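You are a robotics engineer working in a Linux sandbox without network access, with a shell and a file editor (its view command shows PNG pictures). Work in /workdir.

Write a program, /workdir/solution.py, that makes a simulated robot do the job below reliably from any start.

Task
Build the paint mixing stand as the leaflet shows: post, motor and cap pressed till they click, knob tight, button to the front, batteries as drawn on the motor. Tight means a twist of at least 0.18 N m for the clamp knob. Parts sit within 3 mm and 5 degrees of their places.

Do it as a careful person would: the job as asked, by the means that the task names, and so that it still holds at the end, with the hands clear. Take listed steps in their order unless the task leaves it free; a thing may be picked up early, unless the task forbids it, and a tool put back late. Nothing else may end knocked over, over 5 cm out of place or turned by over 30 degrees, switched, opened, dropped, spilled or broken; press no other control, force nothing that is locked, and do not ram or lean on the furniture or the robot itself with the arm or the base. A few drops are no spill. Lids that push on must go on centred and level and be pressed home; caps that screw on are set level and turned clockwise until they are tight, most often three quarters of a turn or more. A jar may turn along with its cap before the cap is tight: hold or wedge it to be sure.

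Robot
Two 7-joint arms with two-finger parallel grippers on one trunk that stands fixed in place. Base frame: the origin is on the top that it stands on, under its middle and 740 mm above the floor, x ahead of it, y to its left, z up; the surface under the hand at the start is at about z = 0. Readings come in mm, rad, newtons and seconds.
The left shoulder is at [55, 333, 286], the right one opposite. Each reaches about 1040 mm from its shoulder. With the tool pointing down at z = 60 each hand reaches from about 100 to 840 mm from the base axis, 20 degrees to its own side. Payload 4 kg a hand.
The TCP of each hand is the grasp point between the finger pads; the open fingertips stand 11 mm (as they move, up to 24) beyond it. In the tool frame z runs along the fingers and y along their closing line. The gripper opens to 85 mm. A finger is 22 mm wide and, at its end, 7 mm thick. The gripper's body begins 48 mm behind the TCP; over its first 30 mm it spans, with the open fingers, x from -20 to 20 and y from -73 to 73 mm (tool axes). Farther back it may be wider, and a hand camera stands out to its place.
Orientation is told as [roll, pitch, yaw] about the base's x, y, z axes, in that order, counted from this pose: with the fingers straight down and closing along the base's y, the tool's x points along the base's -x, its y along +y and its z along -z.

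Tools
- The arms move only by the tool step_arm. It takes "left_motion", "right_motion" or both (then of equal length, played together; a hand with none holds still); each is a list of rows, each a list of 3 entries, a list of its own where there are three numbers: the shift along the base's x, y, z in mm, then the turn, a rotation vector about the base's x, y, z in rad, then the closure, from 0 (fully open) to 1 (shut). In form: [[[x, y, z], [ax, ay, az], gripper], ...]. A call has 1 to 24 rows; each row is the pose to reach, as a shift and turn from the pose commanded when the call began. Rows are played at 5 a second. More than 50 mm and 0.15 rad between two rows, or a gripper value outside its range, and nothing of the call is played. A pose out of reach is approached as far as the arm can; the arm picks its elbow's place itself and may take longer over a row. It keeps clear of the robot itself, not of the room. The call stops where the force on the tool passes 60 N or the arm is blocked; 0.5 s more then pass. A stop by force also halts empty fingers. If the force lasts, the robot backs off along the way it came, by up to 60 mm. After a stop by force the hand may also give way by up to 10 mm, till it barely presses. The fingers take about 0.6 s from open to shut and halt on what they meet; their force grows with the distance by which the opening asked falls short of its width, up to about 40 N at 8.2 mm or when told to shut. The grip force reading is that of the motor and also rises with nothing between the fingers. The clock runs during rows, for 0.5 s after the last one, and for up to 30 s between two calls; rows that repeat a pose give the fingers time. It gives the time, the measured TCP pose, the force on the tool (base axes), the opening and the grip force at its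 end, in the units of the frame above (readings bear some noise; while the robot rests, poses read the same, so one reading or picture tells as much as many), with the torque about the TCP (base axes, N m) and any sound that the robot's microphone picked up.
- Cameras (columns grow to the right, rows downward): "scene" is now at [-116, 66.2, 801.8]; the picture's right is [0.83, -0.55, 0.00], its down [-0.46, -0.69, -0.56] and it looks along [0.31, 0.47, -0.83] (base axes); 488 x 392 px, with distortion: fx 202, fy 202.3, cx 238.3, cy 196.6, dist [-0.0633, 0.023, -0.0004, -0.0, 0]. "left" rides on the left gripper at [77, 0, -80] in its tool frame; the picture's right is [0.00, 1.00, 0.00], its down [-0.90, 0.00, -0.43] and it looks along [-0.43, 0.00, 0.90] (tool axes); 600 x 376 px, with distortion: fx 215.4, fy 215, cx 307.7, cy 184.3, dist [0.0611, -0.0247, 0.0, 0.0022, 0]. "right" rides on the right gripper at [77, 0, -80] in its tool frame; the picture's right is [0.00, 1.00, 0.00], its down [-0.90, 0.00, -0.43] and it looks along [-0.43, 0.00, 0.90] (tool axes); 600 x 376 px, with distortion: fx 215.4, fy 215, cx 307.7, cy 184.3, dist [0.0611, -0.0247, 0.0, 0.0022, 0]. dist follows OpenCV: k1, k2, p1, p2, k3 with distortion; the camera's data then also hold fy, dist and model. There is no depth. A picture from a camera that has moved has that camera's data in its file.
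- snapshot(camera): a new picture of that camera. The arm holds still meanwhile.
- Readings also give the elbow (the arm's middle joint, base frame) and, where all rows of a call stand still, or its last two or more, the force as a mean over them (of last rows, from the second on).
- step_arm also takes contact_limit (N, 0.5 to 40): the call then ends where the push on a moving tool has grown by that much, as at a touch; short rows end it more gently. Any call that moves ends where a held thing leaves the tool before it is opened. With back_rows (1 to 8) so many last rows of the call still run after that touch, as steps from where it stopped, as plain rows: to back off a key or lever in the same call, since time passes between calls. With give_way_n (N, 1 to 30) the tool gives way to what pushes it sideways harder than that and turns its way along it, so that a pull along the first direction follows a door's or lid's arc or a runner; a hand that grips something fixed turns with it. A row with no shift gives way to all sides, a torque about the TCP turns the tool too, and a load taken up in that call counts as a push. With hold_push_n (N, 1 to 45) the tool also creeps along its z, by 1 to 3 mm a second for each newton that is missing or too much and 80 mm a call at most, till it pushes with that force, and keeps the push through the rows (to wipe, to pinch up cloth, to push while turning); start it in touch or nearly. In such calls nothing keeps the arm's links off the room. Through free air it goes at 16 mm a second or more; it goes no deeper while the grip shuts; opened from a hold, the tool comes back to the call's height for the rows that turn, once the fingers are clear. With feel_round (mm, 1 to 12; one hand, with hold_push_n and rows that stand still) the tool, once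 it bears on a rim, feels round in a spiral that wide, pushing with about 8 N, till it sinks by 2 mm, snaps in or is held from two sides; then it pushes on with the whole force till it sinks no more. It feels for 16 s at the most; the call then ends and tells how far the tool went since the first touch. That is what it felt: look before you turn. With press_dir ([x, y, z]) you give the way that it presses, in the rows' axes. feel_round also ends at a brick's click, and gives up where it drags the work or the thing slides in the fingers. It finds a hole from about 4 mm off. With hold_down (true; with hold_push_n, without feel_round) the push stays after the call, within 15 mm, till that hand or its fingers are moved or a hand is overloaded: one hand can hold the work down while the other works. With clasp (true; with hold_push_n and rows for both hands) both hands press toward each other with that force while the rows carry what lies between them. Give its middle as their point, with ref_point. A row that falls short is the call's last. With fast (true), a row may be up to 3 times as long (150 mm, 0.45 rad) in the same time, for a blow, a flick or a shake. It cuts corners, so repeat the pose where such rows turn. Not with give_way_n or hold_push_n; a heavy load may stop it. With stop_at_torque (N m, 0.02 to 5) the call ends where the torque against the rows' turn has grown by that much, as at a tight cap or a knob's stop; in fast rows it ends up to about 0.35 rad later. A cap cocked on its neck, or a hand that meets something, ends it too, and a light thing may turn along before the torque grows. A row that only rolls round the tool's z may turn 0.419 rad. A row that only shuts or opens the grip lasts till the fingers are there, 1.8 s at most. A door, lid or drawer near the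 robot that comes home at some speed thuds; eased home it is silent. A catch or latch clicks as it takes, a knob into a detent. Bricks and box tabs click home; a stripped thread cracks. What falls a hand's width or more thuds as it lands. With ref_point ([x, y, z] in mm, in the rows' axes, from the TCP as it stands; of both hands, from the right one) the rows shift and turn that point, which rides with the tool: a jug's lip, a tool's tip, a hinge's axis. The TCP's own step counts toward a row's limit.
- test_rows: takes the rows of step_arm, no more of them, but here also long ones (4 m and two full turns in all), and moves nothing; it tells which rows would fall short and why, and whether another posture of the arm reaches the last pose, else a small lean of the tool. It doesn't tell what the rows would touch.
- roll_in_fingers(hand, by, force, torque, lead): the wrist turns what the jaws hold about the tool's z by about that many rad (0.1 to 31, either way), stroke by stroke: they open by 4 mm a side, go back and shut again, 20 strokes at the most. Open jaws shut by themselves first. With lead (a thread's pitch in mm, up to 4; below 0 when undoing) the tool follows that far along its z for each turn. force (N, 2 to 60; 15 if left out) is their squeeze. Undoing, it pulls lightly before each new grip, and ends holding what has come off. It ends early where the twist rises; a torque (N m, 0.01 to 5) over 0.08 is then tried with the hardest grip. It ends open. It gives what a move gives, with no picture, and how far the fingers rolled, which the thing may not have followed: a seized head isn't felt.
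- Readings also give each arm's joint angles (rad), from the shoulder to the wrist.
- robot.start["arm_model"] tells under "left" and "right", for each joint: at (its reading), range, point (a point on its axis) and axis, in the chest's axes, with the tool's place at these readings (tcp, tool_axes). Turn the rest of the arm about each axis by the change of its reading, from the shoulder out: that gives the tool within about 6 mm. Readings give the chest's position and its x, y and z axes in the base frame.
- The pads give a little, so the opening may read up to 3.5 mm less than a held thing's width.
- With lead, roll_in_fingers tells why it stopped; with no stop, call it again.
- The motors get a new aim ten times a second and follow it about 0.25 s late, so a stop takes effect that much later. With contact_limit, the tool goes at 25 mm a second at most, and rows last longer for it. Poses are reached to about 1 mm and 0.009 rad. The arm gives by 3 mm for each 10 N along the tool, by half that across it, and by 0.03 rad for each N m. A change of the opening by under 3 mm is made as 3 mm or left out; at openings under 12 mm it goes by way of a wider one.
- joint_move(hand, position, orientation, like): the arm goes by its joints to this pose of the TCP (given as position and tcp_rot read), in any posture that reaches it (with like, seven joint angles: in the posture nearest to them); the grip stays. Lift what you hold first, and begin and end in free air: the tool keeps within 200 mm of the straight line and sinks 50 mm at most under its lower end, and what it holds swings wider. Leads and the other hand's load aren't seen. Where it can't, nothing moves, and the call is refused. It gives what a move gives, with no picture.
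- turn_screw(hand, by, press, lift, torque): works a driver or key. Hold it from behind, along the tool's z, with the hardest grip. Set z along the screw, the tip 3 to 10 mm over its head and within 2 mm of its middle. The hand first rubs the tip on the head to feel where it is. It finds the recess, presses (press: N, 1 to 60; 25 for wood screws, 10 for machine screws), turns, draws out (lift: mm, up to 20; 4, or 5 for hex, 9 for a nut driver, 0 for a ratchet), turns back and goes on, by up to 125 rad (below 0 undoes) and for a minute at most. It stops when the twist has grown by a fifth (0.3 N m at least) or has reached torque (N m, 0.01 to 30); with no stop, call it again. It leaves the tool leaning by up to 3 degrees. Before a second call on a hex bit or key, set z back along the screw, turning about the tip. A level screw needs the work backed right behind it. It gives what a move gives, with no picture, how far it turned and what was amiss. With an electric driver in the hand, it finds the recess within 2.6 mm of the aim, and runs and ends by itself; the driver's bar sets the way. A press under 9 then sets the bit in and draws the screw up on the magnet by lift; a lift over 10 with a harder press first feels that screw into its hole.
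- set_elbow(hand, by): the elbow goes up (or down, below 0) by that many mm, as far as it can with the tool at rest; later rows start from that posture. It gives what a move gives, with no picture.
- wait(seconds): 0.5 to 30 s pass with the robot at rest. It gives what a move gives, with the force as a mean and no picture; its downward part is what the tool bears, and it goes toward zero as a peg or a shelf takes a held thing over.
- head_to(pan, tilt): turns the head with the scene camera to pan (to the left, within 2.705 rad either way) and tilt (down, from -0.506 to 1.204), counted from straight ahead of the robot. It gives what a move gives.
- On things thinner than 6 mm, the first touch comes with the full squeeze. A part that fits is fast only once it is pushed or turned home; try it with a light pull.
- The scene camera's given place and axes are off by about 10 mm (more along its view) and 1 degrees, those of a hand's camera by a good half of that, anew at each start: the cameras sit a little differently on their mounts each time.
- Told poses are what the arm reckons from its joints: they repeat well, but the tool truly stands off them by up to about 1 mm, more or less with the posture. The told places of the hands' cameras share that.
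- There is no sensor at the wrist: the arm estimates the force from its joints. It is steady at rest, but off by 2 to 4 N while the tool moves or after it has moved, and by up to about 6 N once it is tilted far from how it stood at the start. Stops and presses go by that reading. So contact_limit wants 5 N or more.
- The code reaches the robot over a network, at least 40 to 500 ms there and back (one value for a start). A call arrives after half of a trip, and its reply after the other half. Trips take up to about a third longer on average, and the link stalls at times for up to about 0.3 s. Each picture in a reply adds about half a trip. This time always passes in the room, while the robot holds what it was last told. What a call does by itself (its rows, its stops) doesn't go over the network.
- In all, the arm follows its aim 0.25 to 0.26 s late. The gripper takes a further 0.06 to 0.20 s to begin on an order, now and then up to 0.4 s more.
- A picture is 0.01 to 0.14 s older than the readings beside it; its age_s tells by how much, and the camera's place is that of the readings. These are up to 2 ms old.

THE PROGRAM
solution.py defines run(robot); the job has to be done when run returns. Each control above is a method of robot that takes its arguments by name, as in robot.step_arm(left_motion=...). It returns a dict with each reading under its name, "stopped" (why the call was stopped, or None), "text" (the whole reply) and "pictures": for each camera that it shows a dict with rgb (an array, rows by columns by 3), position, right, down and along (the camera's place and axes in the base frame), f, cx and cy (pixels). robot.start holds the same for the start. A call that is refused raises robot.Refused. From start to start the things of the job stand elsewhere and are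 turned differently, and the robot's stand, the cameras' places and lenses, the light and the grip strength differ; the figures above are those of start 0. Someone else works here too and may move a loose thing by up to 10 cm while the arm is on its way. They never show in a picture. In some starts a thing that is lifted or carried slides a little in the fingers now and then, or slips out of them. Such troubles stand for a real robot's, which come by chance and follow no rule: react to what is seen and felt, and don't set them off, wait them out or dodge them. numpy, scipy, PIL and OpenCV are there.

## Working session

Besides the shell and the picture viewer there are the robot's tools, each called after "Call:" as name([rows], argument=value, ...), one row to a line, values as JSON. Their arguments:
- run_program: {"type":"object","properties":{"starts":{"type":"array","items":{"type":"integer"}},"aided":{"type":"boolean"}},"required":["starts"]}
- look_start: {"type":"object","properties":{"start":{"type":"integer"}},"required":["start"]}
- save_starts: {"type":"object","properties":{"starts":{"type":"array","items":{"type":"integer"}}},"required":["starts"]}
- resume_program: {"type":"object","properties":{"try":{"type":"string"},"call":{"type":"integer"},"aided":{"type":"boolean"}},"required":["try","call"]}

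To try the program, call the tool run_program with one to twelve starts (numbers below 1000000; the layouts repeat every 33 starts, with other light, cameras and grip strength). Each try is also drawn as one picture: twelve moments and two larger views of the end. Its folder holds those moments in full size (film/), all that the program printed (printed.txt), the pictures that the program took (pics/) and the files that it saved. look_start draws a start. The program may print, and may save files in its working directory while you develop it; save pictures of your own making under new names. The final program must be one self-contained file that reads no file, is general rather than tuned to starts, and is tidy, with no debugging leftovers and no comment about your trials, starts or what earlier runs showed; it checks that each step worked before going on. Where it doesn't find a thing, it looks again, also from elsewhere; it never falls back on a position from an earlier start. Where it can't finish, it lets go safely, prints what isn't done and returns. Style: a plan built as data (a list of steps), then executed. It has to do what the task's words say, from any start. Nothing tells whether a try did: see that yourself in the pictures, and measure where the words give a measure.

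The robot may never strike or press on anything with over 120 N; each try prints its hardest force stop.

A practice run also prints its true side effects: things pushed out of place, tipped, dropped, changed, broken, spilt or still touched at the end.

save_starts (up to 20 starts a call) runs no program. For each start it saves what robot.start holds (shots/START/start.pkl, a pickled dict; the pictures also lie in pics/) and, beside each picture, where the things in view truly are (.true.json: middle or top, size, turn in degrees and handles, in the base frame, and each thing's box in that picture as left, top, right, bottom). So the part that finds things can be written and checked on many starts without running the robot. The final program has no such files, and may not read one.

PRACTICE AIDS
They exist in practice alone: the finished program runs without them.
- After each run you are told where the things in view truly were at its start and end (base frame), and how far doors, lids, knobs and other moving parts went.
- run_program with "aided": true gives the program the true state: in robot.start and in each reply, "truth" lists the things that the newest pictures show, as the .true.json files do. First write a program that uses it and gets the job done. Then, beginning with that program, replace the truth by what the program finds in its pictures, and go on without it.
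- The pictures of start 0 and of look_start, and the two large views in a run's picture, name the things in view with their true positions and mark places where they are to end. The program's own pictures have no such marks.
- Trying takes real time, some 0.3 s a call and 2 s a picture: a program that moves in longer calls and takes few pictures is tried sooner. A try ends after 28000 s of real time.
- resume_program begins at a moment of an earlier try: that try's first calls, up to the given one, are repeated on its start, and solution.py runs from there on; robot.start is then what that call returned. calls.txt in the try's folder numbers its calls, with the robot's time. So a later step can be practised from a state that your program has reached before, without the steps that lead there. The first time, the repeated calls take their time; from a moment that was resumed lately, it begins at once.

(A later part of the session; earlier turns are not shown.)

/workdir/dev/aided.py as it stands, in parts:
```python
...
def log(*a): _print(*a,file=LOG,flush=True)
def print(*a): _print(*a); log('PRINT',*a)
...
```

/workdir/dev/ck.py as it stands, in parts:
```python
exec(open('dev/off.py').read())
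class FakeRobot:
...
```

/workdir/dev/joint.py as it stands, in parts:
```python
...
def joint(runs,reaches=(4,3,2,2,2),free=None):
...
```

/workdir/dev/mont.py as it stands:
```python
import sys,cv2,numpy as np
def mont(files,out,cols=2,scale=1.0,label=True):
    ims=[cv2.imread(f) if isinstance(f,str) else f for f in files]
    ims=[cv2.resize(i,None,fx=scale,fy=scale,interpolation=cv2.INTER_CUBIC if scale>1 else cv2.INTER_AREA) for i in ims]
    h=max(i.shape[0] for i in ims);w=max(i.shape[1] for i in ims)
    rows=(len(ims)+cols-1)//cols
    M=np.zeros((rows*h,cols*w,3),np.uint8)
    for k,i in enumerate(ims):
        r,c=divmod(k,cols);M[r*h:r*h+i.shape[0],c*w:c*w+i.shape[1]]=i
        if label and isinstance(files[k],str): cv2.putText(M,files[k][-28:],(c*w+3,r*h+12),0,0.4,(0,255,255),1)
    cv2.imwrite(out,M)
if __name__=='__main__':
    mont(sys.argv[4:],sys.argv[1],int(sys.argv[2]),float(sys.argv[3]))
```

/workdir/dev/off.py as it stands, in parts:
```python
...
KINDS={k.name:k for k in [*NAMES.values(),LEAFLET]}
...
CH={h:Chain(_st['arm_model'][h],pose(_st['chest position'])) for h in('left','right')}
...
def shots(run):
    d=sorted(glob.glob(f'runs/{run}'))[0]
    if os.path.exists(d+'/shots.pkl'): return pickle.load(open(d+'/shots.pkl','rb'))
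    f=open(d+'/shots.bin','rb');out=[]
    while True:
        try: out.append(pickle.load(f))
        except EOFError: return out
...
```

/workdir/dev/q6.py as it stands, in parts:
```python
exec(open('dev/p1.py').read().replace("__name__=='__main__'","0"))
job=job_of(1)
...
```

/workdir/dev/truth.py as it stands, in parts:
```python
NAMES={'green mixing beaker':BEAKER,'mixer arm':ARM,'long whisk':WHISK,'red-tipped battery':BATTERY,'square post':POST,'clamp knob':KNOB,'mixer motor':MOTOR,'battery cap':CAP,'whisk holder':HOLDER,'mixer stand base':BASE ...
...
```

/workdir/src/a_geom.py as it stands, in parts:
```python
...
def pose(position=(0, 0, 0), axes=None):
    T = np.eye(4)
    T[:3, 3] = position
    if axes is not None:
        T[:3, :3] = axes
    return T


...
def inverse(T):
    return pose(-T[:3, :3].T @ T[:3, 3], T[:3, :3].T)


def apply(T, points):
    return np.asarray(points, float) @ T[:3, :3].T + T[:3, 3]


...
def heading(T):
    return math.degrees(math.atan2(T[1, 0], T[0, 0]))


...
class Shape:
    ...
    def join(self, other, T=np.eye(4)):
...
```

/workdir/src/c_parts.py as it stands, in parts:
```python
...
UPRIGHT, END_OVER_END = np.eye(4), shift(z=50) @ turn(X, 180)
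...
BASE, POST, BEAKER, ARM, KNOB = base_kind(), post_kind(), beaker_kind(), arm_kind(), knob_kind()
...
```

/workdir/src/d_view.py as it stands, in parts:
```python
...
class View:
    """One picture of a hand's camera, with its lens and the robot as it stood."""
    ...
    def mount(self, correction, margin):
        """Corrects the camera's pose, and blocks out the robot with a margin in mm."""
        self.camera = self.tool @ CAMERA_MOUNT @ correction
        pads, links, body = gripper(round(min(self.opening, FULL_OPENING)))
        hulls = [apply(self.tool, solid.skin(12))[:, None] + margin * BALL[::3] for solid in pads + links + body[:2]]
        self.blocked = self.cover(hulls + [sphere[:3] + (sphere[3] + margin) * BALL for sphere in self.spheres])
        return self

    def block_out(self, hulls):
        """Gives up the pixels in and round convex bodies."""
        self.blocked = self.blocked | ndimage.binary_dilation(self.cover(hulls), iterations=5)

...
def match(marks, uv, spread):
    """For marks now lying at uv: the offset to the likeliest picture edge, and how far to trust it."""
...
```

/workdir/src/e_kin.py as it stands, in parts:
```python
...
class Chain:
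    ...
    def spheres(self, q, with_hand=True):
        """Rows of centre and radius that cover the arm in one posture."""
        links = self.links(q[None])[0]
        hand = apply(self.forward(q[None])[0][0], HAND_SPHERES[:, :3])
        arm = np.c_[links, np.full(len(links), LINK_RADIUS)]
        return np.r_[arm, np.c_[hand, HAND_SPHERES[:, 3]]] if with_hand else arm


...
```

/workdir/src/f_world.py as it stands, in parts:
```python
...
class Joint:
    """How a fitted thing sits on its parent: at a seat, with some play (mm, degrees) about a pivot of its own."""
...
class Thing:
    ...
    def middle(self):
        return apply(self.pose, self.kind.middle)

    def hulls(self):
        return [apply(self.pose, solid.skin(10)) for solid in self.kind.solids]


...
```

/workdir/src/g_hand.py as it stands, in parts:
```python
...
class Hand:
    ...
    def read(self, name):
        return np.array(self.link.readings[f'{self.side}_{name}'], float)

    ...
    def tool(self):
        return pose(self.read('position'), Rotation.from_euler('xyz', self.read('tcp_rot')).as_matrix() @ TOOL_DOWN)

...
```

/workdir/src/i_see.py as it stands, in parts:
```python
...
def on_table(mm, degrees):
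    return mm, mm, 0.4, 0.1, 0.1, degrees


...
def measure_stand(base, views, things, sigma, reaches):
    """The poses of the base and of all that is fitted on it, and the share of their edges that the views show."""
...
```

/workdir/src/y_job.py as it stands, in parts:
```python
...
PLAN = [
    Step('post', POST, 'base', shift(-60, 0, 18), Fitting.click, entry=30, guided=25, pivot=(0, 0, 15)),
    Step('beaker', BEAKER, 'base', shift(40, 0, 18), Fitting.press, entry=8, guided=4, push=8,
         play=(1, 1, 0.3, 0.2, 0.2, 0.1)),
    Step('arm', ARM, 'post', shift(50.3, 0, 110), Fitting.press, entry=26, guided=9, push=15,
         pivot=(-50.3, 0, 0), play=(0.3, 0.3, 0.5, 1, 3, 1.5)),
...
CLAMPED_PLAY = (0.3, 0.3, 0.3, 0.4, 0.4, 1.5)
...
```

View /workdir/dev/m.png

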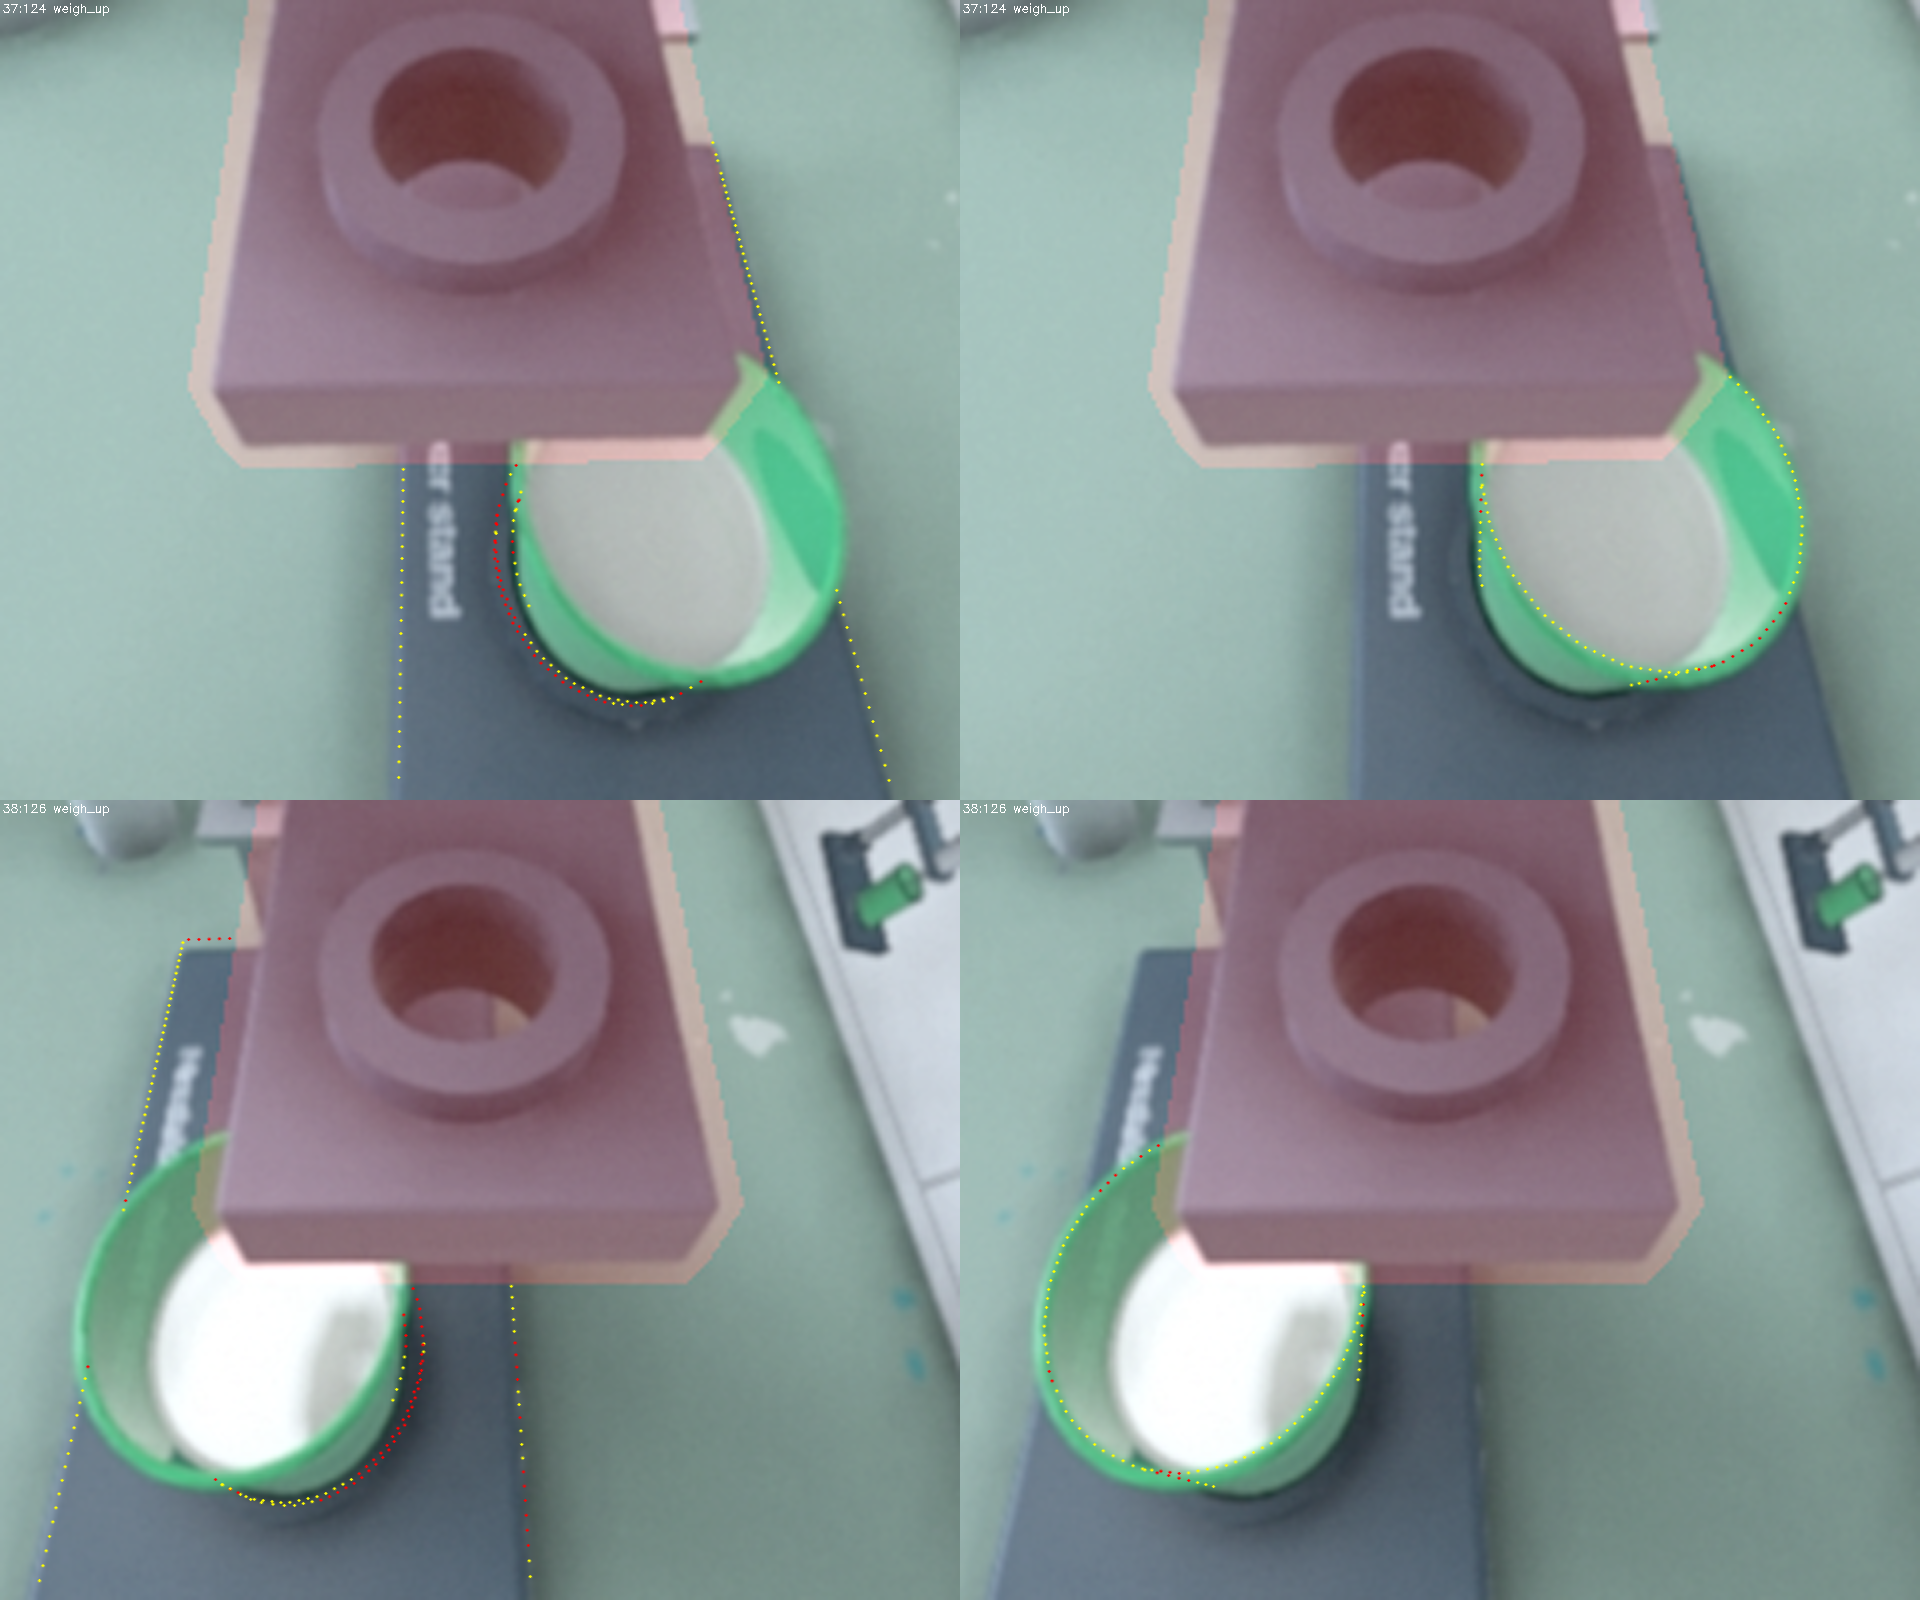

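```bash
cd /workdir && cat > dev/u2.py <<'E'
import glob,re,sys,numpy as np,collections
np.set_printoptions(suppress=True,linewidth=200,precision=1)
D=collections.defaultdict(list)
for f in sorted(glob.glob(f'runs/{sys.argv[1]}_start*/log.txt')):
    step=None
    for l in open(f):
        if l.startswith('CHECKPOINT'): step=' '.join(l.split()[1:-3]);first=True
        if 'STAND 3' in l and first:
            first=False
            for nm,v in re.findall(r'(base|post|arm|motor) \[([^\]]*)\]',l):
                v=np.array(v.split(),float)
                if len(v)==3: D[step,nm].append((v,f[5:16]))
for k,v in D.items():
    a=np.array([x[0] for x in v]);w=np.argsort(-np.abs(a[:,:2]-np.median(a[:,:2],0)).max(1))[:3]
    print(k,len(a),'mean',a.mean(0),'sd',a.std(0),'worst',*[f'{v[i][1]}{a[i][:2]}' for i in w])
E
python dev/u2.py '02[1345]'; cat src/a_geom.py | sed -n 95,215p
```

```text
('post', 'base') 27 mean [-0.1  0.7 -0. ] sd [0.8 0.5 0.1] worst 021_start12[-2.2  0.1] 023_start45[-1.8  0.7] 024_start57[1.8 1.3]
('beaker', 'base') 27 mean [ 0.3  0.7 -0.1] sd [0.6 0.6 0.2] worst 023_start45[-1.4 -0.3] 021_start12[-0.2 -0.8] 021_start41[-0.8  1. ]
('beaker', 'post') 27 mean [ 0.3 -0.2 -0.1] sd [0.6 0.6 0.2] worst 023_start45[-1.2 -1.1] 021_start12[-0.3 -1.7] 024_start51[-0.4  1. ]
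('arm', 'base') 25 mean [ 0.5  1.3 -0.1] sd [0.6 1.5 0.2] worst 025_start59[0.7 6. ] 025_start61[1.  5.6] 021_start12[ 0.4 -0.7]
('arm', 'post') 25 mean [ 0.4  0.4 -0. ] sd [0.6 1.4 0.2] worst 025_start59[0.1 4.9] 025_start61[0.4 4.5] 021_start12[-0.1 -1.4]
('knob', 'base') 24 mean [ 0.3  0.9 -0. ] sd [0.7 0.6 0.2] worst 021_start12[ 0.2 -0.8] 023_start46[ 2. -0.] 025_start61[1.6 1.3]
('knob', 'arm') 24 mean [ 0.1  0.3 -0.1] sd [0.7 0.6 0.5] worst 021_start12[-0.2 -1.3] 023_start45[-1.3 -0.2] 025_start54[-0.6 -0.9]
('knob', 'post') 24 mean [ 0.3  0.  -0.1] sd [0.6 0.6 0.2] worst 021_start12[ 0.1 -1.7] 023_start45[-1.  -0.8] 025_start61[1.3 0. ]
('whisk', 'base') 24 mean [0.8 0.5 0. ] sd [0.8 0.4 0.2] worst 021_start41[-1.2 -0.1] 021_start38[-0.6  0.8] 025_start61[2.  0.7]
('whisk', 'arm') 24 mean [ 0.2 -0.2 -0. ] sd [0.6 0.4 0.3] worst 021_start41[-1.4 -0.9] 021_start38[-0.2 -1.7] 024_start58[-0.9 -0.1]
('whisk', 'post') 24 mean [ 0.6  0.1 -0. ] sd [0.7 0.3 0.2] worst 021_start41[-1.6 -0.5] 024_start51[ 1.8 -0.4] 025_start61[1.7 0.6]
('motor', 'base') 24 mean [ 0.5  0.1 -0. ] sd [0.7 0.5 0.2] worst 024_start57[2.8 1.1] 025_start61[ 1.7 -0.1] 023_start48[0.6 1.1]
('motor', 'arm') 24 mean [ 0.3 -0.4  0. ] sd [0.5 0.3 0.3] worst 025_start61[ 1.6 -0.3] 021_start33[ 1.2 -0.5] 023_start48[ 1.1 -0.4]
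('motor', 'post') 24 mean [ 0.5 -0.2 -0. ] sd [0.5 0.3 0.2] worst 025_start61[ 1.9 -0.1] 024_start51[ 1.6 -0.3] 021_start41[-0.4 -0.5]
('left battery', 'base') 24 mean [0.3 0.3 0. ] sd [0.9 0.6 0.3] worst 024_start53[ 2.1 -0.1] 023_start44[1.5 1. ] 025_start62[1.5 0.1]
('left battery', 'arm') 24 mean [ 0.2 -0.2 -0.1] sd [0.6 0.4 0.3] worst 024_start53[ 1.6 -0.7] 023_start47[ 1.  -0.6] 024_start52[-0.9  0.5]
('left battery', 'motor') 24 mean [ 1.   0.2 -0.1] sd [0.6 0.4 0.3] worst 024_start52[-0.4  0.7] 025_start54[2.  0.1] 023_start44[1.6 1.1]
('left battery', 'post') 24 mean [ 0.3  0.  -0. ] sd [0.6 0.5 0.3] worst 024_start53[ 1.7 -0.3] 024_start51[ 1.4 -0.1] 023_start47[ 1.3 -0.5]
('right battery', 'base') 24 mean [0.9 0.4 0. ] sd [0.7 0.8 0.2] worst 025_start60[1.3 2. ] 023_start45[-0.2 -1.3] 021_start12[ 0.6 -1.2]
('right battery', 'arm') 24 mean [ 0.  -0.3 -0.2] sd [0.6 0.5 0.3] worst 023_start45[-1.3 -1.7] 025_start61[ 1.3 -0.3] 021_start12[-0.2 -1.4]
('right battery', 'motor') 24 mean [ 1.   0.3 -0.1] sd [0.6 0.4 0.5] worst 021_start41[-0.7 -0.2] 023_start45[-0.3 -0.6] 025_start61[2.4 0.4]
('right battery', 'post') 24 mean [ 0.6  0.1 -0. ] sd [0.6 0.6 0.2] worst 023_start45[-0.5 -1.4] 021_start41[-0.9 -0.5] 025_start61[ 1.9 -0. ]
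('cap', 'base') 24 mean [0.9 0.2 0. ] sd [0.5 0.8 0.1] worst 023_start49[0.9 3.4] 021_start41[-0.5 -1. ] 021_start38[-0.4  1. ]
('cap', 'arm') 24 mean [ 0.1 -0.3 -0.1] sd [0.4 0.4 0.3] worst 024_start52[-1.1 -0.3] 021_start38[-0.3  0.8] 021_start41[-0.9 -1.1]
('cap', 'motor') 24 mean [ 0.9  0.2 -0. ] sd [0.6 0.4 0.5] worst 021_start41[-0.7 -0.7] 024_start52[-0.4  0.2] 021_start38[0.6 1.3]
('cap', 'post') 24 mean [ 0.6 -0.  -0. ] sd [0.5 0.6 0.1] worst 023_start49[0.4 2.1] 021_start41[-0.9 -0.9] 021_start38[0.3 1. ]
def rectangle(sx, sy, z, x=0.0, y=0.0):
    return np.array([[x + a * sx / 2, y + b * sy / 2, z] for a, b in ((1, -1), (1, 1), (-1, 1), (-1, -1))])


def circle(diameter, z, x=0.0, y=0.0, sides=24):
    a = np.arange(sides) * 2 * math.pi / sides
    r = diameter / 2 * (2 / (1 + math.cos(math.pi / sides)) if sides > 8 else 1)
    return np.c_[x + r * np.cos(a), y + r * np.sin(a), np.full(sides, float(z))]


def hexalobe(diameter, depth, z, sides=36):
    a = np.arange(sides) * 2 * math.pi / sides
    r = diameter / 2 + depth * np.cos(6 * a)
    return np.c_[r * np.cos(a), r * np.sin(a), np.full(sides, float(z))]


def squircle(sx, sy, z, power, sides=24):
    a = np.arange(sides) * 2 * math.pi / sides
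    xy = np.c_[np.cos(a), np.sin(a)]
    return np.c_[np.sign(xy) * np.abs(xy) ** (2 / power) * [sx / 2, sy / 2], np.full(sides, float(z))]


def slab(sx, sy, low, high, radius):
    """The rings of a box whose upper and lower edges are rounded."""
    arc = [(radius * (1 - math.cos(a)), radius * (1 - math.sin(a))) for a in np.radians([0, 30, 60, 90])]
    return ([rectangle(sx - 2 * inset, sy - 2 * inset, low + drop) for inset, drop in arc[::-1]]
            + [rectangle(sx - 2 * inset, sy - 2 * inset, high - drop) for inset, drop in arc])


class Shape:
    """Triangles with colours (to tell what hides what) and edges (to be matched to pictures)."""

    def __init__(self):
        self.triangles = np.zeros((0, 3, 3))
        self.colours = []
        self.ends = np.zeros((0, 2, 3))
        self.normals = np.zeros((0, 2, 3))
        self.sharp = np.zeros(0, bool)

    def add_edge(self, a, b, n1, n2, sharp):
        self.ends = np.concatenate([self.ends, [[a, b]]])
        self.normals = np.concatenate([self.normals, [[n1, n2]]])
        self.sharp = np.append(self.sharp, sharp)

    def add_face(self, corners, colour):
        fan = [[corners[0], corners[k], corners[k + 1]] for k in range(1, len(corners) - 1)]
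        self.triangles = np.concatenate([self.triangles, fan])
        self.colours += [colour] * len(fan)

    def loft(self, rings, colour, bottom=True, top=True, plain=()):
        """Joins rings that run anticlockwise, outside first from the bottom up.

        The colour is one name or one for each band. Rings listed in plain carry no edges."""
        n, bands = len(rings[0]), len(rings) - 1
        colours = [colour] * bands if isinstance(colour, str) else colour
        normals = []
        for low, high, paint in zip(rings, rings[1:], colours):
            low2, high2 = np.roll(low, -1, 0), np.roll(high, -1, 0)
            normals.append(unit(np.cross(high2 - low, high - low2)))
            for k in range(n):
                self.add_face([low[k], low2[k], high2[k], high[k]], paint)
                before, after = normals[-1][k - 1], normals[-1][k]
                if abs(high[k][2] - low[k][2]) > 1e-6:
                    self.add_edge(low[k], high[k], before, after, before @ after < 0.8)
        if bottom:
            self.add_face(rings[0][::-1], colours[0])
        if top:
            self.add_face(rings[-1], colours[-1])
        sides = [np.tile(-Z if bottom else Z, (n, 1))] + normals + [np.tile(Z, (n, 1))]
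        paints = [colours[0]] + list(colours) + [colours[-1]]
        for j, ring in enumerate(rings):
            if j not in plain:
                for k in range(n):
                    n1, n2 = sides[j][k], sides[j + 1][k]
                    self.add_edge(ring[k], ring[(k + 1) % n], n1, n2, n1 @ n2 < 0.8 or paints[j] != paints[j + 1])
        return self

    def outline(self, ring, normal):
        """An edge drawn on a face: the rim of a hole or of a mark."""
        for a, b in zip(ring, np.roll(ring, -1, 0)):
            self.add_edge(a, b, normal, normal, True)
        return self

    def join(self, other, T=np.eye(4)):
        self.triangles = np.concatenate([self.triangles, apply(T, other.triangles)])
        self.colours = self.colours + other.colours
        self.ends = np.concatenate([self.ends, apply(T, other.ends)])
        self.normals = np.concatenate([self.normals, other.normals @ T[:3, :3].T])
        self.sharp = np.concatenate([self.sharp, other.sharp])
        return self


def hidden(eye, points, triangles, margin=0.6):
    """Which points have one of the triangles between them and the eye."""
    if len(triangles) == 0 or len(points) == 0:
        return np.zeros(len(points), bool)
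    corners = triangles - eye
    normal = np.cross(corners[:, 1] - corners[:, 0], corners[:, 2] - corners[:, 0])
    depth = np.einsum('ij,ij->i', normal, corners[:, 0])
    facing = depth < -1e-9
    corners, normal, depth = corners[facing], normal[facing], depth[facing]
    rays = points - eye
    reach = np.linalg.norm(rays, axis=1, keepdims=True)
    rays = rays / reach
    inside = (rays @ normal.T) * (reach - margin) < depth
    for k in range(3):
        inside &= rays @ unit(np.cross(corners[:, k], corners[:, (k + 1) % 3])).T < 1e-7
    return inside.any(axis=1)


# ----------------------------------------------------------------------------
# Solids: plain bodies, to keep clear of
# ----------------------------------------------------------------------------

class Solid:
    """A prism with rounded corners that stands along the z axis of pose T."""

    def __init__(self, sx, sy, low, high, x=0.0, y=0.0, corner=0.0, T=np.eye(4)):
        self.pose = T @ shift(x, y, (low + high) / 2)
        self.half = np.array([sx, sy, high - low]) / 2
        self.corner = corner
```

```bash
cd /workdir && cat > dev/u3.py <<'E'
# replay the aiming fits: u3.py runs variant
exec(open('dev/off.py').read())
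import re
RGB=False
def joints(things):
    built={'base':next(t for t in things if t.kind is BASE)}
    for sp in PLAN:
        c=[t for t in things if t.kind is sp.kind and t.fitted and t not in built.values()]
        if not c: return built,sp
        P=built[sp.parent].pose@sp.seat
        t=min(c,key=lambda t:np.linalg.norm(t.middle-apply(P,sp.kind.middle)))
        w=UPRIGHT if t.pose[2,2]>0 else END_OVER_END
        t.joint=Joint(built[sp.parent],sp.seat@w,apply(inverse(w),sp.pivot),sp.play);built[sp.name]=t
        if sp.clamps: built['arm'].joint.play=CLAMPED_PLAY
    return built,None
def cases(pat):
    for d in sorted(glob.glob(f'runs/{pat}_start*')):
        run=d[5:];seen=set();groups=[];step=None
        for l in open(d+'/log.txt'):
            if l.startswith('CHECKPOINT'): step=' '.join(l.split()[1:-3])
            m=re.match(r'\s+\[(\d+)\] STAND 3',l)
            if m and step not in seen: seen.add(step);groups.append((step,int(m[1])))
        S=shots(run)
        for step,n in groups:
            if not all(S[i]['load'] for i in range(n-2,n+1)): continue
            yield run,step,n,S
def views_of(run,n,S):
    V=[]
    for i in range(n-2,n+1):
        d=S[i]
        if d['rgb'].ndim<3: d['rgb']=cv2.imdecode(d['rgb'],1)
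        h=d['hand'];sp=np.concatenate([CH[k].spheres(np.array(d['joints'][k]),k!=h) for k in CH])
        v=View(d,h,d['tools'][h],d['widths'][h],sp);v.mount(d['mounts'][h],1.5);v.truth=d['truth']
        L=S[min(i+1,n)]['load'];v.block_out(Thing(KINDS[L[0]],v.tool@L[1]).hulls());V.append(v)
    return V
def things_at(S,n):
    things=[Thing(KINDS[k],T,f) for k,T,f in S[n-2]['things']]
    L=S[n]['load'][0];held=min([t for t in things if t.kind.name==L and not t.fitted],key=lambda t:np.linalg.norm(t.middle-S[n-2]['tools'][S[n]['hand']][:3,3]))
    things.remove(held);return things
def replay(V,things):
    built,sp=joints(things)
    for views in (V[:2],V):
        poses,s=measure_stand(built['base'],views,things,on_table(1.5,1),(8,5,3,2,2))
        for t,T in poses.items(): t.pose=T
    par=built[sp.parent]
    c=[x for v in V for x in v.truth or [] if NAMES.get(x['name']) is par.kind]
    if not c: return None
    return np.r_[par.middle[:2]-c[-1]['centre'][:2],(heading(par.pose)-c[-1]['yaw']+45)%90-45,s]
if __name__=='__main__':
    exec(sys.argv[2]);D=collections.defaultdict(list)
    for run,step,n,S in cases(sys.argv[1]):
        if len(sys.argv)>3 and step not in sys.argv[3].split(','): continue
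        r=replay(views_of(run,n,S),things_at(S,n))
        if r is not None: D[step].append((r,run))
    for k,v in D.items():
        a=np.array([x[0] for x in v]);w=np.argsort(-np.abs(a[:,:2]-np.median(a[:,:2],0)).max(1))[:3]
        print(k,len(a),'mean',a.mean(0),'sd',a.std(0),'worst',*[f'{v[i][1]}{a[i][:2]}' for i in w])
E
cat > /tmp/noring.py <<'E'
sh=BASE.shape;keep=~(np.abs(np.linalg.norm(sh.ends[:,:,:2]-[40,0],axis=2)-29).max(1)<4.5)
print(len(keep),keep.sum());sh.ends,sh.normals,sh.sharp=sh.ends[keep],sh.normals[keep],sh.sharp[keep]
E
(time python dev/u3.py '02[1345]' 'pass' > dev/o1.txt 2>&1) 2>&1 | grep real & python dev/u3.py '02[1345]' "exec(open('/tmp/noring.py').read())" > dev/o2.txt 2>&1; wait; cat dev/o1.txt dev/o2.txt
```

```text
real	1m27.248s
post 27 mean [-0.1   0.69 -0.03  0.8 ] sd [0.79 0.53 0.11 0.05] worst 021_start12[-2.19  0.11] 024_start57[1.8  1.34] 023_start45[-1.77  0.66]
beaker 25 mean [ 0.27  0.68 -0.06  0.71] sd [0.64 0.51 0.22 0.05] worst 023_start45[-1.45 -0.25] 021_start12[-0.22 -0.77] 021_start41[-0.81  1.02]
arm 25 mean [ 0.39  0.38 -0.05  0.74] sd [0.62 1.4  0.17 0.08] worst 025_start59[0.09 4.95] 025_start61[0.43 4.54] 021_start12[-0.13 -1.37]
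knob 24 mean [ 0.26  0.04 -0.06  0.73] sd [0.57 0.57 0.21 0.07] worst 021_start12[ 0.15 -1.75] 023_start45[-0.98 -0.76] 025_start61[1.29 0.04]
whisk 24 mean [ 0.21 -0.14 -0.02  0.78] sd [0.59 0.33 0.29 0.03] worst 021_start41[-1.41 -0.76] 024_start58[-0.91 -0.11] 025_start61[1.29 0.31]
motor 24 mean [ 0.3  -0.43 -0.01  0.75] sd [0.55 0.29 0.37 0.04] worst 025_start61[ 1.57 -0.3 ] 021_start33[ 1.16 -0.53] 023_start48[ 1.12 -0.36]
left battery 24 mean [ 0.94  0.22 -0.11  0.76] sd [0.58 0.44 0.29 0.05] worst 024_start52[-0.38  0.7 ] 023_start44[1.56 1.14] 025_start54[1.97 0.06]
right battery 24 mean [ 1.05  0.28 -0.08  0.79] sd [0.64 0.43 0.45 0.03] worst 021_start41[-0.71 -0.22] 023_start45[-0.32 -0.65] 025_start61[2.36 0.37]
cap 24 mean [ 0.87  0.22 -0.04  0.77] sd [0.59 0.41 0.48 0.03] worst 021_start41[-0.7  -0.71] 024_start52[-0.44  0.16] 021_start38[0.59 1.34]
224 80
post 27 mean [-0.05  0.7   0.01  0.8 ] sd [0.86 0.54 0.12 0.05] worst 021_start12[-2.19  0.11] 024_start57[1.8  1.34] 023_start45[-1.77  0.66]
beaker 25 mean [0.51 0.71 0.08 0.72] sd [0.75 0.64 0.27 0.06] worst 023_start45[-1.5  -0.37] 021_start12[-0.19 -0.94] 024_start55[0.43 2.24]
arm 25 mean [ 0.38  0.01 -0.03  0.78] sd [0.62 0.57 0.19 0.07] worst 024_start52[ 1.88 -0.91] 021_start12[-0.13 -1.36] 021_start38[-0.96  0.79]
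knob 24 mean [ 0.23  0.04 -0.08  0.74] sd [0.54 0.57 0.18 0.07] worst 021_start12[ 0.16 -1.75] 025_start61[1.29 0.07] 023_start45[-0.95 -0.78]
whisk 24 mean [ 0.2  -0.14 -0.02  0.8 ] sd [0.59 0.34 0.29 0.03] worst 021_start41[-1.43 -0.77] 024_start58[-0.92 -0.1 ] 025_start61[1.29 0.31]
motor 24 mean [ 0.28 -0.42 -0.    0.77] sd [0.54 0.29 0.37 0.04] worst 025_start61[ 1.52 -0.29] 021_start33[ 1.14 -0.53] 023_start48[ 1.13 -0.34]
left battery 24 mean [ 0.9   0.21 -0.09  0.78] sd [0.58 0.44 0.28 0.05] worst 024_start52[-0.41  0.66] 023_start44[1.29 1.17] 025_start54[1.97 0.06]
right battery 24 mean [ 1.04  0.29 -0.07  0.8 ] sd [0.64 0.43 0.44 0.03] worst 021_start41[-0.7  -0.18] 023_start45[-0.31 -0.64] 025_start61[2.38 0.38]
cap 24 mean [ 0.86  0.22 -0.04  0.81] sd [0.59 0.41 0.49 0.03] worst 021_start41[-0.71 -0.7 ] 024_start52[-0.45  0.19] 021_start38[0.57 1.35]
```

```bash
cd /workdir && cat > /tmp/noring2.py <<'E'
sh=BASE.shape;r=np.linalg.norm(sh.ends[:,:,:2]-[40,0],axis=2);flat=np.abs(sh.ends[:,0,2]-sh.ends[:,1,2])<0.01
keep=~((np.abs(r-31).max(1)<1)&flat&(sh.ends[:,0,2]<ZMAX))
print(len(keep),keep.sum());sh.ends,sh.normals,sh.sharp=sh.ends[keep],sh.normals[keep],sh.sharp[keep]
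E
python dev/u3.py '02[1345]' "ZMAX=30;exec(open('/tmp/noring2.py').read())" post,beaker,arm,knob > dev/o1.txt 2>&1 & python dev/u3.py '02[1345]' "ZMAX=20;exec(open('/tmp/noring2.py').read())" post,beaker,arm,knob > dev/o2.txt 2>&1; wait; cat dev/o1.txt dev/o2.txt; cat src/j_find.py
```

```text
224 176
post 27 mean [-0.07  0.68 -0.01  0.81] sd [0.83 0.53 0.11 0.05] worst 021_start12[-2.19  0.11] 024_start57[1.8  1.34] 023_start45[-1.77  0.66]
beaker 25 mean [0.35 0.71 0.01 0.72] sd [0.66 0.58 0.27 0.06] worst 023_start45[-1.48 -0.29] 021_start12[-0.21 -0.81] 021_start41[-0.87  1.07]
arm 25 mean [ 0.39  0.17 -0.04  0.77] sd [0.62 0.76 0.18 0.07] worst 025_start59[0.14 2.16] 025_start61[0.36 1.59] 024_start52[ 1.88 -0.93]
knob 24 mean [ 0.24  0.04 -0.09  0.74] sd [0.55 0.57 0.18 0.07] worst 021_start12[ 0.14 -1.75] 023_start45[-0.97 -0.76] 025_start61[1.29 0.05]
224 200
post 27 mean [-0.1   0.68 -0.03  0.8 ] sd [0.8  0.53 0.11 0.05] worst 021_start12[-2.19  0.11] 024_start57[1.8  1.34] 023_start45[-1.77  0.66]
beaker 25 mean [ 0.24  0.7  -0.06  0.71] sd [0.63 0.52 0.21 0.05] worst 023_start45[-1.41 -0.24] 021_start12[-0.23 -0.76] 024_start52[1.47 0.36]
arm 25 mean [ 0.41  0.68 -0.04  0.74] sd [0.61 1.83 0.18 0.08] worst 025_start59[0.13 6.31] 025_start61[0.44 4.45] 025_start54[-0.02  3.96]
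knob 24 mean [ 0.26  0.04 -0.05  0.73] sd [0.57 0.57 0.21 0.07] worst 021_start12[ 0.16 -1.74] 023_start45[-0.97 -0.77] 025_start61[1.28 0.05]
# ----------------------------------------------------------------------------
# Finding things anywhere on the table
# ----------------------------------------------------------------------------

# Logarithms of brightness, red / green and blue / green, less those of the table: means and spreads.
PAINTS = {
    'table': ((-0.05, 0.0, 0.005), (0.25, 0.025, 0.025)),
    'slate': ((-0.5, -0.05, 0.19), (0.45, 0.055, 0.05)),
    'black': ((-1.0, 0.07, 0.11), (0.3, 0.06, 0.045)),
    'white': ((0.1, 0.135, 0.1), (0.35, 0.04, 0.04)),
    'green': ((-0.25, -0.42, -0.25), (0.25, 0.17, 0.09)),
    'wood': ((-0.25, 0.33, -0.2), (0.3, 0.08, 0.07)),
    'orange': ((-0.4, 0.65, -0.5), (0.3, 0.2, 0.2)),
    'red': ((-0.6, 0.6, 0.03), (0.3, 0.28, 0.06)),
    'teal': ((-0.7, -0.25, 0.02), (0.22, 0.18, 0.04)),
}
TABLE = 0
STRIDE, LAYER = 4.0, 8.0


def tones(view):
    red, green, blue = np.log(view.smooth + 6).transpose(2, 0, 1)
    return np.dstack([(red + green + blue) / 3, red - green, blue - green])


def table_tone(views):
    """The tone that prevails in front of the robot."""
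    x, y = np.meshgrid(np.arange(120, 430, 8), np.arange(-200, 380, 8))
    points = np.dstack([x, y, 0 * x]).reshape(-1, 3)
    samples = []
    for view in views:
        uv, seen = view.project(points)
        samples.append(view.sample(tones(view), uv)[seen])
    return np.median(np.concatenate(samples), axis=0)


def sort_paints(view, table):
    """For each pixel, how likely each of the PAINTS is, from 0 to 255; all 0 where the robot shows."""
    tone = tones(view)
    blocked = view.blocked | view.cover([solid.skin(25)[:, None] + 6 * BALL[::9] for solid in TRUNK[:-1]])
    bare = (np.abs(tone - table) < (0.7, 0.04, 0.04)).all(2) & ~blocked
    tone -= np.median(tone[bare], axis=0) if bare.sum() > 2000 else table
    likely = np.dstack([(1 + (((tone - np.float32(mean)) / np.float32(spread)) ** 2).sum(2) / 6) ** -4.5 / np.prod(spread)
                        for mean, spread in PAINTS.values()]).astype(np.float32)
    view.paints = np.rint(255 * likely / (likely.sum(2, keepdims=True) + 8)).astype(np.uint8)
    view.clear = ~blocked


def paints_at(view, points):
    """The paints that a view shows at points, and how much say it has there."""
    uv, seen = view.project(points)
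    u, v = np.rint(uv[seen]).astype(int).T
    sight = view.camera[:3, 3] - points[seen]
    paints, say = np.zeros((len(points), len(PAINTS)), np.float32), np.zeros(len(points), np.float32)
    paints[seen] = view.paints[v, u] / np.float32(255)
    say[seen] = view.clear[v, u] * np.clip(unit(sight)[:, 2] - 0.45, 0, 0.35) / 0.35
    return paints, say


@functools.lru_cache(maxsize=None)
def spots(kind):
    """Points spread over a kind's faces, with their normals and colours."""
    a, b, c = kind.shape.triangles.transpose(1, 0, 2)
    normals = np.cross(b - a, c - a)
    area = np.cumsum(np.linalg.norm(normals, axis=1))
    face = np.searchsorted(area, (np.arange(500) + 0.5) / 500 * area[-1])
    shares = np.random.default_rng(0).dirichlet(np.ones(3), len(face))
    points = np.einsum('ij,ijk->ik', shares, kind.shape.triangles[face])
    return points, unit(normals[face]), np.array(kind.shape.colours)[face]


def painted(kind, T):
    """The spots of a kind at pose T with the indexes of their paints. Steel mirrors: it is white only face up."""
    points, normals, colours = spots(kind)
    normals = normals @ T[:3, :3].T
    colours = np.where((colours == 'steel') & (normals[:, 2] > 0.7), 'white', colours)
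    index = np.array([list(PAINTS).index(colour) if colour in PAINTS else -1 for colour in colours])
    return apply(T, points[index >= 0]), normals[index >= 0], index[index >= 0]


@functools.lru_cache(maxsize=None)
def template(kind, rest):
    """Points with paints and weights: on a resting thing for its paints, round it against them."""
    T = kind.rests[rest]
    triangles = apply(T, kind.shape.triangles)
    points, normals, paints = painted(kind, T)
    eyes = [2000 * apply(turn(Z, yaw) @ turn(Y, 32), Z) for yaw in range(0, 360, 45)] + [2000 * Z]
    shown = np.mean([np.maximum(normals @ unit(eye), 0) * ~hidden(eye, points, triangles) for eye in eyes], axis=0)
    own = [paint for paint in set(paints) if shown[paints == paint].sum() > 0.1 * shown.sum()]
    around = points + np.random.default_rng(0).normal(0, 9, (8,) + points.shape) * [1, 1, 0]
    around = around[:, np.isin(paints, own) & (shown > 0.1)].reshape(-1, 3)
    around = around[distance_to(kind.solids, apply(inverse(T), around)) > 5][:600]
    covered = np.mean([hidden(eye, around - 500 * unit(eye - around), triangles) for eye in eyes], axis=0)
    around = around[covered <= np.quantile(covered, 0.5)][:90]
    rows = []
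    for paint in own:
        mine = np.flatnonzero(paints == paint)
        picked = mine[np.searchsorted(np.cumsum(shown[mine]), (np.arange(50) + 0.5) / 50 * shown[mine].sum())]
        rows += [(*point, paint, 1 / 50 / len(own)) for point in points[picked]]
        rows += [(*point, paint, -0.5 / len(around)) for point in around]
    return np.array(rows + [(*point, TABLE, 0.3 / len(around)) for point in around])


class Census:
    """The share of each paint that the views show at the points of a grid over the table."""

    def __init__(self, views, low, high):
        self.views, self.low = views, np.asarray(low, float)
        self.grid = np.stack(np.meshgrid(*(np.arange(a, b, STRIDE) for a, b in zip(low, high)), indexing='ij'), -1)
        self.layers = {}

    def layer(self, k):
        if k not in self.layers:
            points = np.c_[self.grid.reshape(-1, 2), np.full(self.grid[..., 0].size, k * LAYER)]
            votes, voters = 0.0, 0.4
            for view in self.views:
                paints, say = paints_at(view, points)
                votes, voters = votes + paints.T * say, voters + say
            self.layers[k] = (votes / voters).reshape((-1,) + self.grid.shape[:2])
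        return self.layers[k]

    def fit(self, rows, yaw):
        """How well a template, turned by yaw, fits at each point of the grid."""
        cells = np.rint(apply(turn(Z, yaw), rows[:, :3]) / [STRIDE, STRIDE, LAYER]).astype(int)
        total = np.full(self.grid.shape[:2], -0.3, np.float32)
        for (i, j, k), paint, weight in zip(cells, rows[:, 3].astype(int), rows[:, 4].astype(np.float32)):
            here, there = ((slice(max(s * i, 0), min(s * i, 0) or None), slice(max(s * j, 0), min(s * j, 0) or None))
                           for s in (-1, 1))
            total[here] += weight * self.layer(k)[paint][there]
        return total

    def floors(self, taken, fallen):
        """The heights at which a thing may rest, each with the points of the grid that are free for it."""
        def away(thing, solids, z):
            return distance_to(solids, apply(inverse(thing.pose), np.dstack([self.grid, np.full(self.grid.shape[:2], z)])))

        floors = [(0, np.ones(self.grid.shape[:2], bool))]
        for thing in taken:
            if fallen and thing.kind in (BASE, HOLDER):
                plate = thing.kind.solids[0]
                floors.append((round(2 * plate.half[2]), away(thing, [plate], 5) < 0))
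        for (floor, free), thing in itertools.product(floors, taken):
            free &= away(thing, thing.kind.solids, floor + 7) > 5.5
        return [(floor, free) for floor, free in floors if free.any()]

    def guesses(self, kind, taken, count, fallen=False):
        """The likeliest poses of a kind, apart from the things taken."""
        found = []
        rests = list(enumerate(kind.rests if fallen else kind.rests[:len(kind.rests) - len(kind.odd_rests)]))
        for (floor, free), (rest, T) in itertools.product(self.floors(taken, fallen), rests):
            rows = template(kind, rest) + (0, 0, floor, 0, 0)
            span = 360 / kind.symmetry if abs(T[2, 2]) > 0.99 else 360
            yaws = np.arange(0, span, max(min(math.degrees(8 / np.hypot(*rows[:, :2].T).max()), 15), 3))
            best, turned = np.full(free.shape, -1.0), np.zeros(free.shape)
            for yaw in yaws:
                fit = self.fit(rows, yaw) + (0.15 if floor else 0)
                turned[fit > best], best = yaw, np.maximum(best, fit)
            peaks = free & (best == ndimage.maximum_filter(np.where(free, best, -1), 9)) & (best > 0.03)
            peaks = sorted(map(tuple, np.argwhere(peaks)), key=lambda cell: -best[cell])[:count]
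            found += [(best[cell], shift(*self.grid[cell], floor) @ turn(Z, turned[cell]), T) for cell in peaks]
        found = [item for item in found if item[0] > 0.4 * max(fit for fit, _, _ in found)]
        return [place @ turn(Z, flip) @ T for _, place, T in found
                for flip in ((0, 180) if kind.symmetry == 1 or abs(T[2, 2]) < 0.99 else (0,))]


def best_views(views, point, count):
    """The views that see a point from nearest."""
    shown = [view for view in views if paints_at(view, point[None])[1][0] > 0]
    return sorted(shown, key=lambda view: np.linalg.norm(view.camera[:3, 3] - point))[:count]


def agreement(thing, views, things, region=None, paint=None):
    """How much of a thing's faces, or of those in a region, the views show in their own or a given paint, and in all."""
    points, normals, paints = painted(thing.kind, thing.pose)
    wanted = region is None or region.distance(apply(inverse(thing.pose), points)) < 0
    own = apply(thing.pose, thing.kind.shape.triangles)
    agreed = asked = 0.0
    for view in views:
        eye = view.camera[:3, 3]
        shown, say = paints_at(view, points)
        say *= wanted * np.maximum(np.einsum('ij,ij->i', normals, unit(eye - points)), 0) ** 2
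        say[say > 0] *= ~hidden(eye, points[say > 0], np.concatenate([own, screens(view, thing, things)]))
        agreed, asked = agreed + say @ shown[np.arange(len(paints)), paints if paint is None else paint], asked + say.sum()
    return agreed, asked


def likeness(thing, views, things):
    agreed, asked = agreement(thing, views, things)
    return agreed / (asked + 0.5)


def bareness(thing, views, things):
    """The share of a thing's faces in whose place the views show the table."""
    agreed, asked = agreement(thing, views, things, paint=TABLE)
    return agreed / (asked + 4)


def hollowness(thing, views):
    """How clearly the views show a thing's mouth where it should be, from -1 to 1; 0 if they cannot tell.

    Facing up, a mouth is darker than any face; facing sideways, it grows darker towards its roof."""
    if thing.kind.mouth is None:
        return 0.0
    points, outward = apply(thing.pose, thing.kind.mouth), -thing.pose[:3, 2]
    table, height, signs = circle(90, 0, *thing.middle[:2], sides=40), points[:, 2] - points[:, 2].mean(), []
    for view in views:
        (inside, seen), (around, clear) = view.project(points), view.project(table)
        if seen.all() and clear.any() and outward @ unit(view.camera[:3, 3] - points[0]) > 0.3:
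            inside, around = (view.sample(tones(view)[..., 0], uv) for uv in (inside, around[clear]))
            signs.append((np.median(around) - np.median(inside) - 0.6) / 0.4 if outward[2] > 0.7
                         else (np.median(inside[height < -3]) - np.median(inside[height > 3]) - 0.05) / 0.15)
    return float(np.clip(signs, -1, 1).mean()) if signs else 0.0


def twin_lead(thing, views, things):
    """How much more the views look like a thing's twin than like the thing."""
    if thing.kind.twin is None:
        return 0.0
    pair = [Thing(thing.kind, T) for T in (thing.pose, thing.pose @ thing.kind.twin)]
    if thing.kind.mouth is not None:
        return hollowness(pair[1], views) - hollowness(pair[0], views)
    others = [other for other in things if other is not thing]
    (own, here), (twin, there) = (agreement(each, views, others, thing.kind.telltale) for each in pair)
    return ((twin - 0.45 * there) - (own - 0.45 * here)) / (here + there + 2)


def identify(kind, guesses, views, things):
    """The thing that fits best of all that the guesses lead to, or None if none fits well.

    Of the poses that fit about as well at one place, it has the one that accounts for the most edges."""
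    reaches = [reach for reach in (24, 16, 11, 7, 4, 2.5, 2) if reach <= max(kind.radius / 9, 7)]
    scores, edges = {}, {}
    for guess in guesses:
        thing = Thing(kind, guess)
        near = best_views(views, thing.middle, 7)
        if len(near) > 1:
            thing.pose, support, count = measure(thing, near, things, on_table(max(kind.radius / 8, 6), 10), reaches)
            if twin_lead(thing, near, things) > 0:
                thing.pose = thing.pose @ kind.twin
            like = math.sqrt(likeness(thing, near, things))
            if support < 0.7 and support * like > 0.3 and kind is not LEAFLET:
                thing.pose, support = second_opinion(thing, near, things, support)
                like = math.sqrt(likeness(thing, near, things))
            if support * like > (0.25 if kind is BASE else 0.42) and not any(overlap(thing, other) for other in things):
                hollow = hollowness(thing, near)
                scores[thing], edges[thing] = support * like + 0.1 * hollow, (support - 0.4) * count / len(near) + 20 * hollow
    leader = max(scores, key=scores.get, default=None)
    return max((thing for thing, score in scores.items()
                if score > 0.8 * scores[leader] and np.linalg.norm(thing.middle - leader.middle) < 10),
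               key=edges.get, default=None)


def overlap(thing, other):
    if other.kind is HOLDER and thing.middle[2] > 25:
        return False
    return distance_to(other.kind.solids, apply(inverse(other.pose), thing.middle)) < 0


def find(kinds, views, things, low, high, hints=(), fallen=()):
    """Adds to the things what it finds of the kinds, between two corners or where a hint has one."""
    census = Census(views, np.maximum(low, GRID_LOW), np.minimum(high, GRID_HIGH))
    for kind in kinds:
        guesses = [hint.pose for hint in hints if hint.kind is kind]
        guesses += [other.pose @ seat for other in things if other.kind is HOLDER for seat in IN_HOLDER.get(kind, ())]
        things += filter(None, [identify(kind, guesses + census.guesses(kind, things, 4, kind in fallen), views, things)])


def carve(views, things):
    """The clutter: what, rising from the table, keeps all views from seeing the table behind it."""
    cells = Clutter.cells()
    levels = np.r_[0, np.arange(1.5 * CELL, TALLEST, CELL)]
    points = np.concatenate([np.dstack([cells, np.full(cells.shape[:2], z)])[None] for z in levels])
    asked, through = np.zeros((2, points[..., 0].size))
    for view in views:
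        known = view.cover([apply(thing.pose, solid.skin(30))[:, None] + 2 * BALL[::9]
                            for thing in things for solid in thing.kind.solids])
        table = ndimage.binary_erosion(view.paints[..., TABLE] > 150) & ~known
        uv, seen = view.project(points.reshape(-1, 3))
        u, v = np.rint(uv[seen]).astype(int).T
        asked[seen] += view.clear[v, u] & ~known[v, u]
        through[seen] += view.clear[v, u] & table[v, u]
    empty = (through > 0.2 * asked).reshape(points.shape[:3])
    bare = empty[0].copy()
    standing = np.cumprod(~empty, axis=0).sum(0)
    heights = np.where(standing > 1, (standing + 0.5) * CELL, 0)
    outlines = [apply(thing.pose, thing.kind.skin) for thing in things] + [solid.skin(10) for solid in TRUNK[:5]]
    explained = cKDTree(np.concatenate(outlines)[:, :2]).query(cells, distance_upper_bound=20)[0] < 16
    rows, columns = (np.flatnonzero(ndimage.binary_opening(bare, iterations=2).any(axis)) for axis in (1, 0))
    beyond = np.ones_like(bare)
    beyond[rows[0] + 2:, :columns[-1] - 1] = False
    heights[explained | beyond] = 0
    heights[(heights < 40) & (ndimage.convolve((heights > 0).astype(int), np.ones((3, 3), int)) < 3)] = 0
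    return Clutter(heights, (heights == 0) & ~beyond)
```

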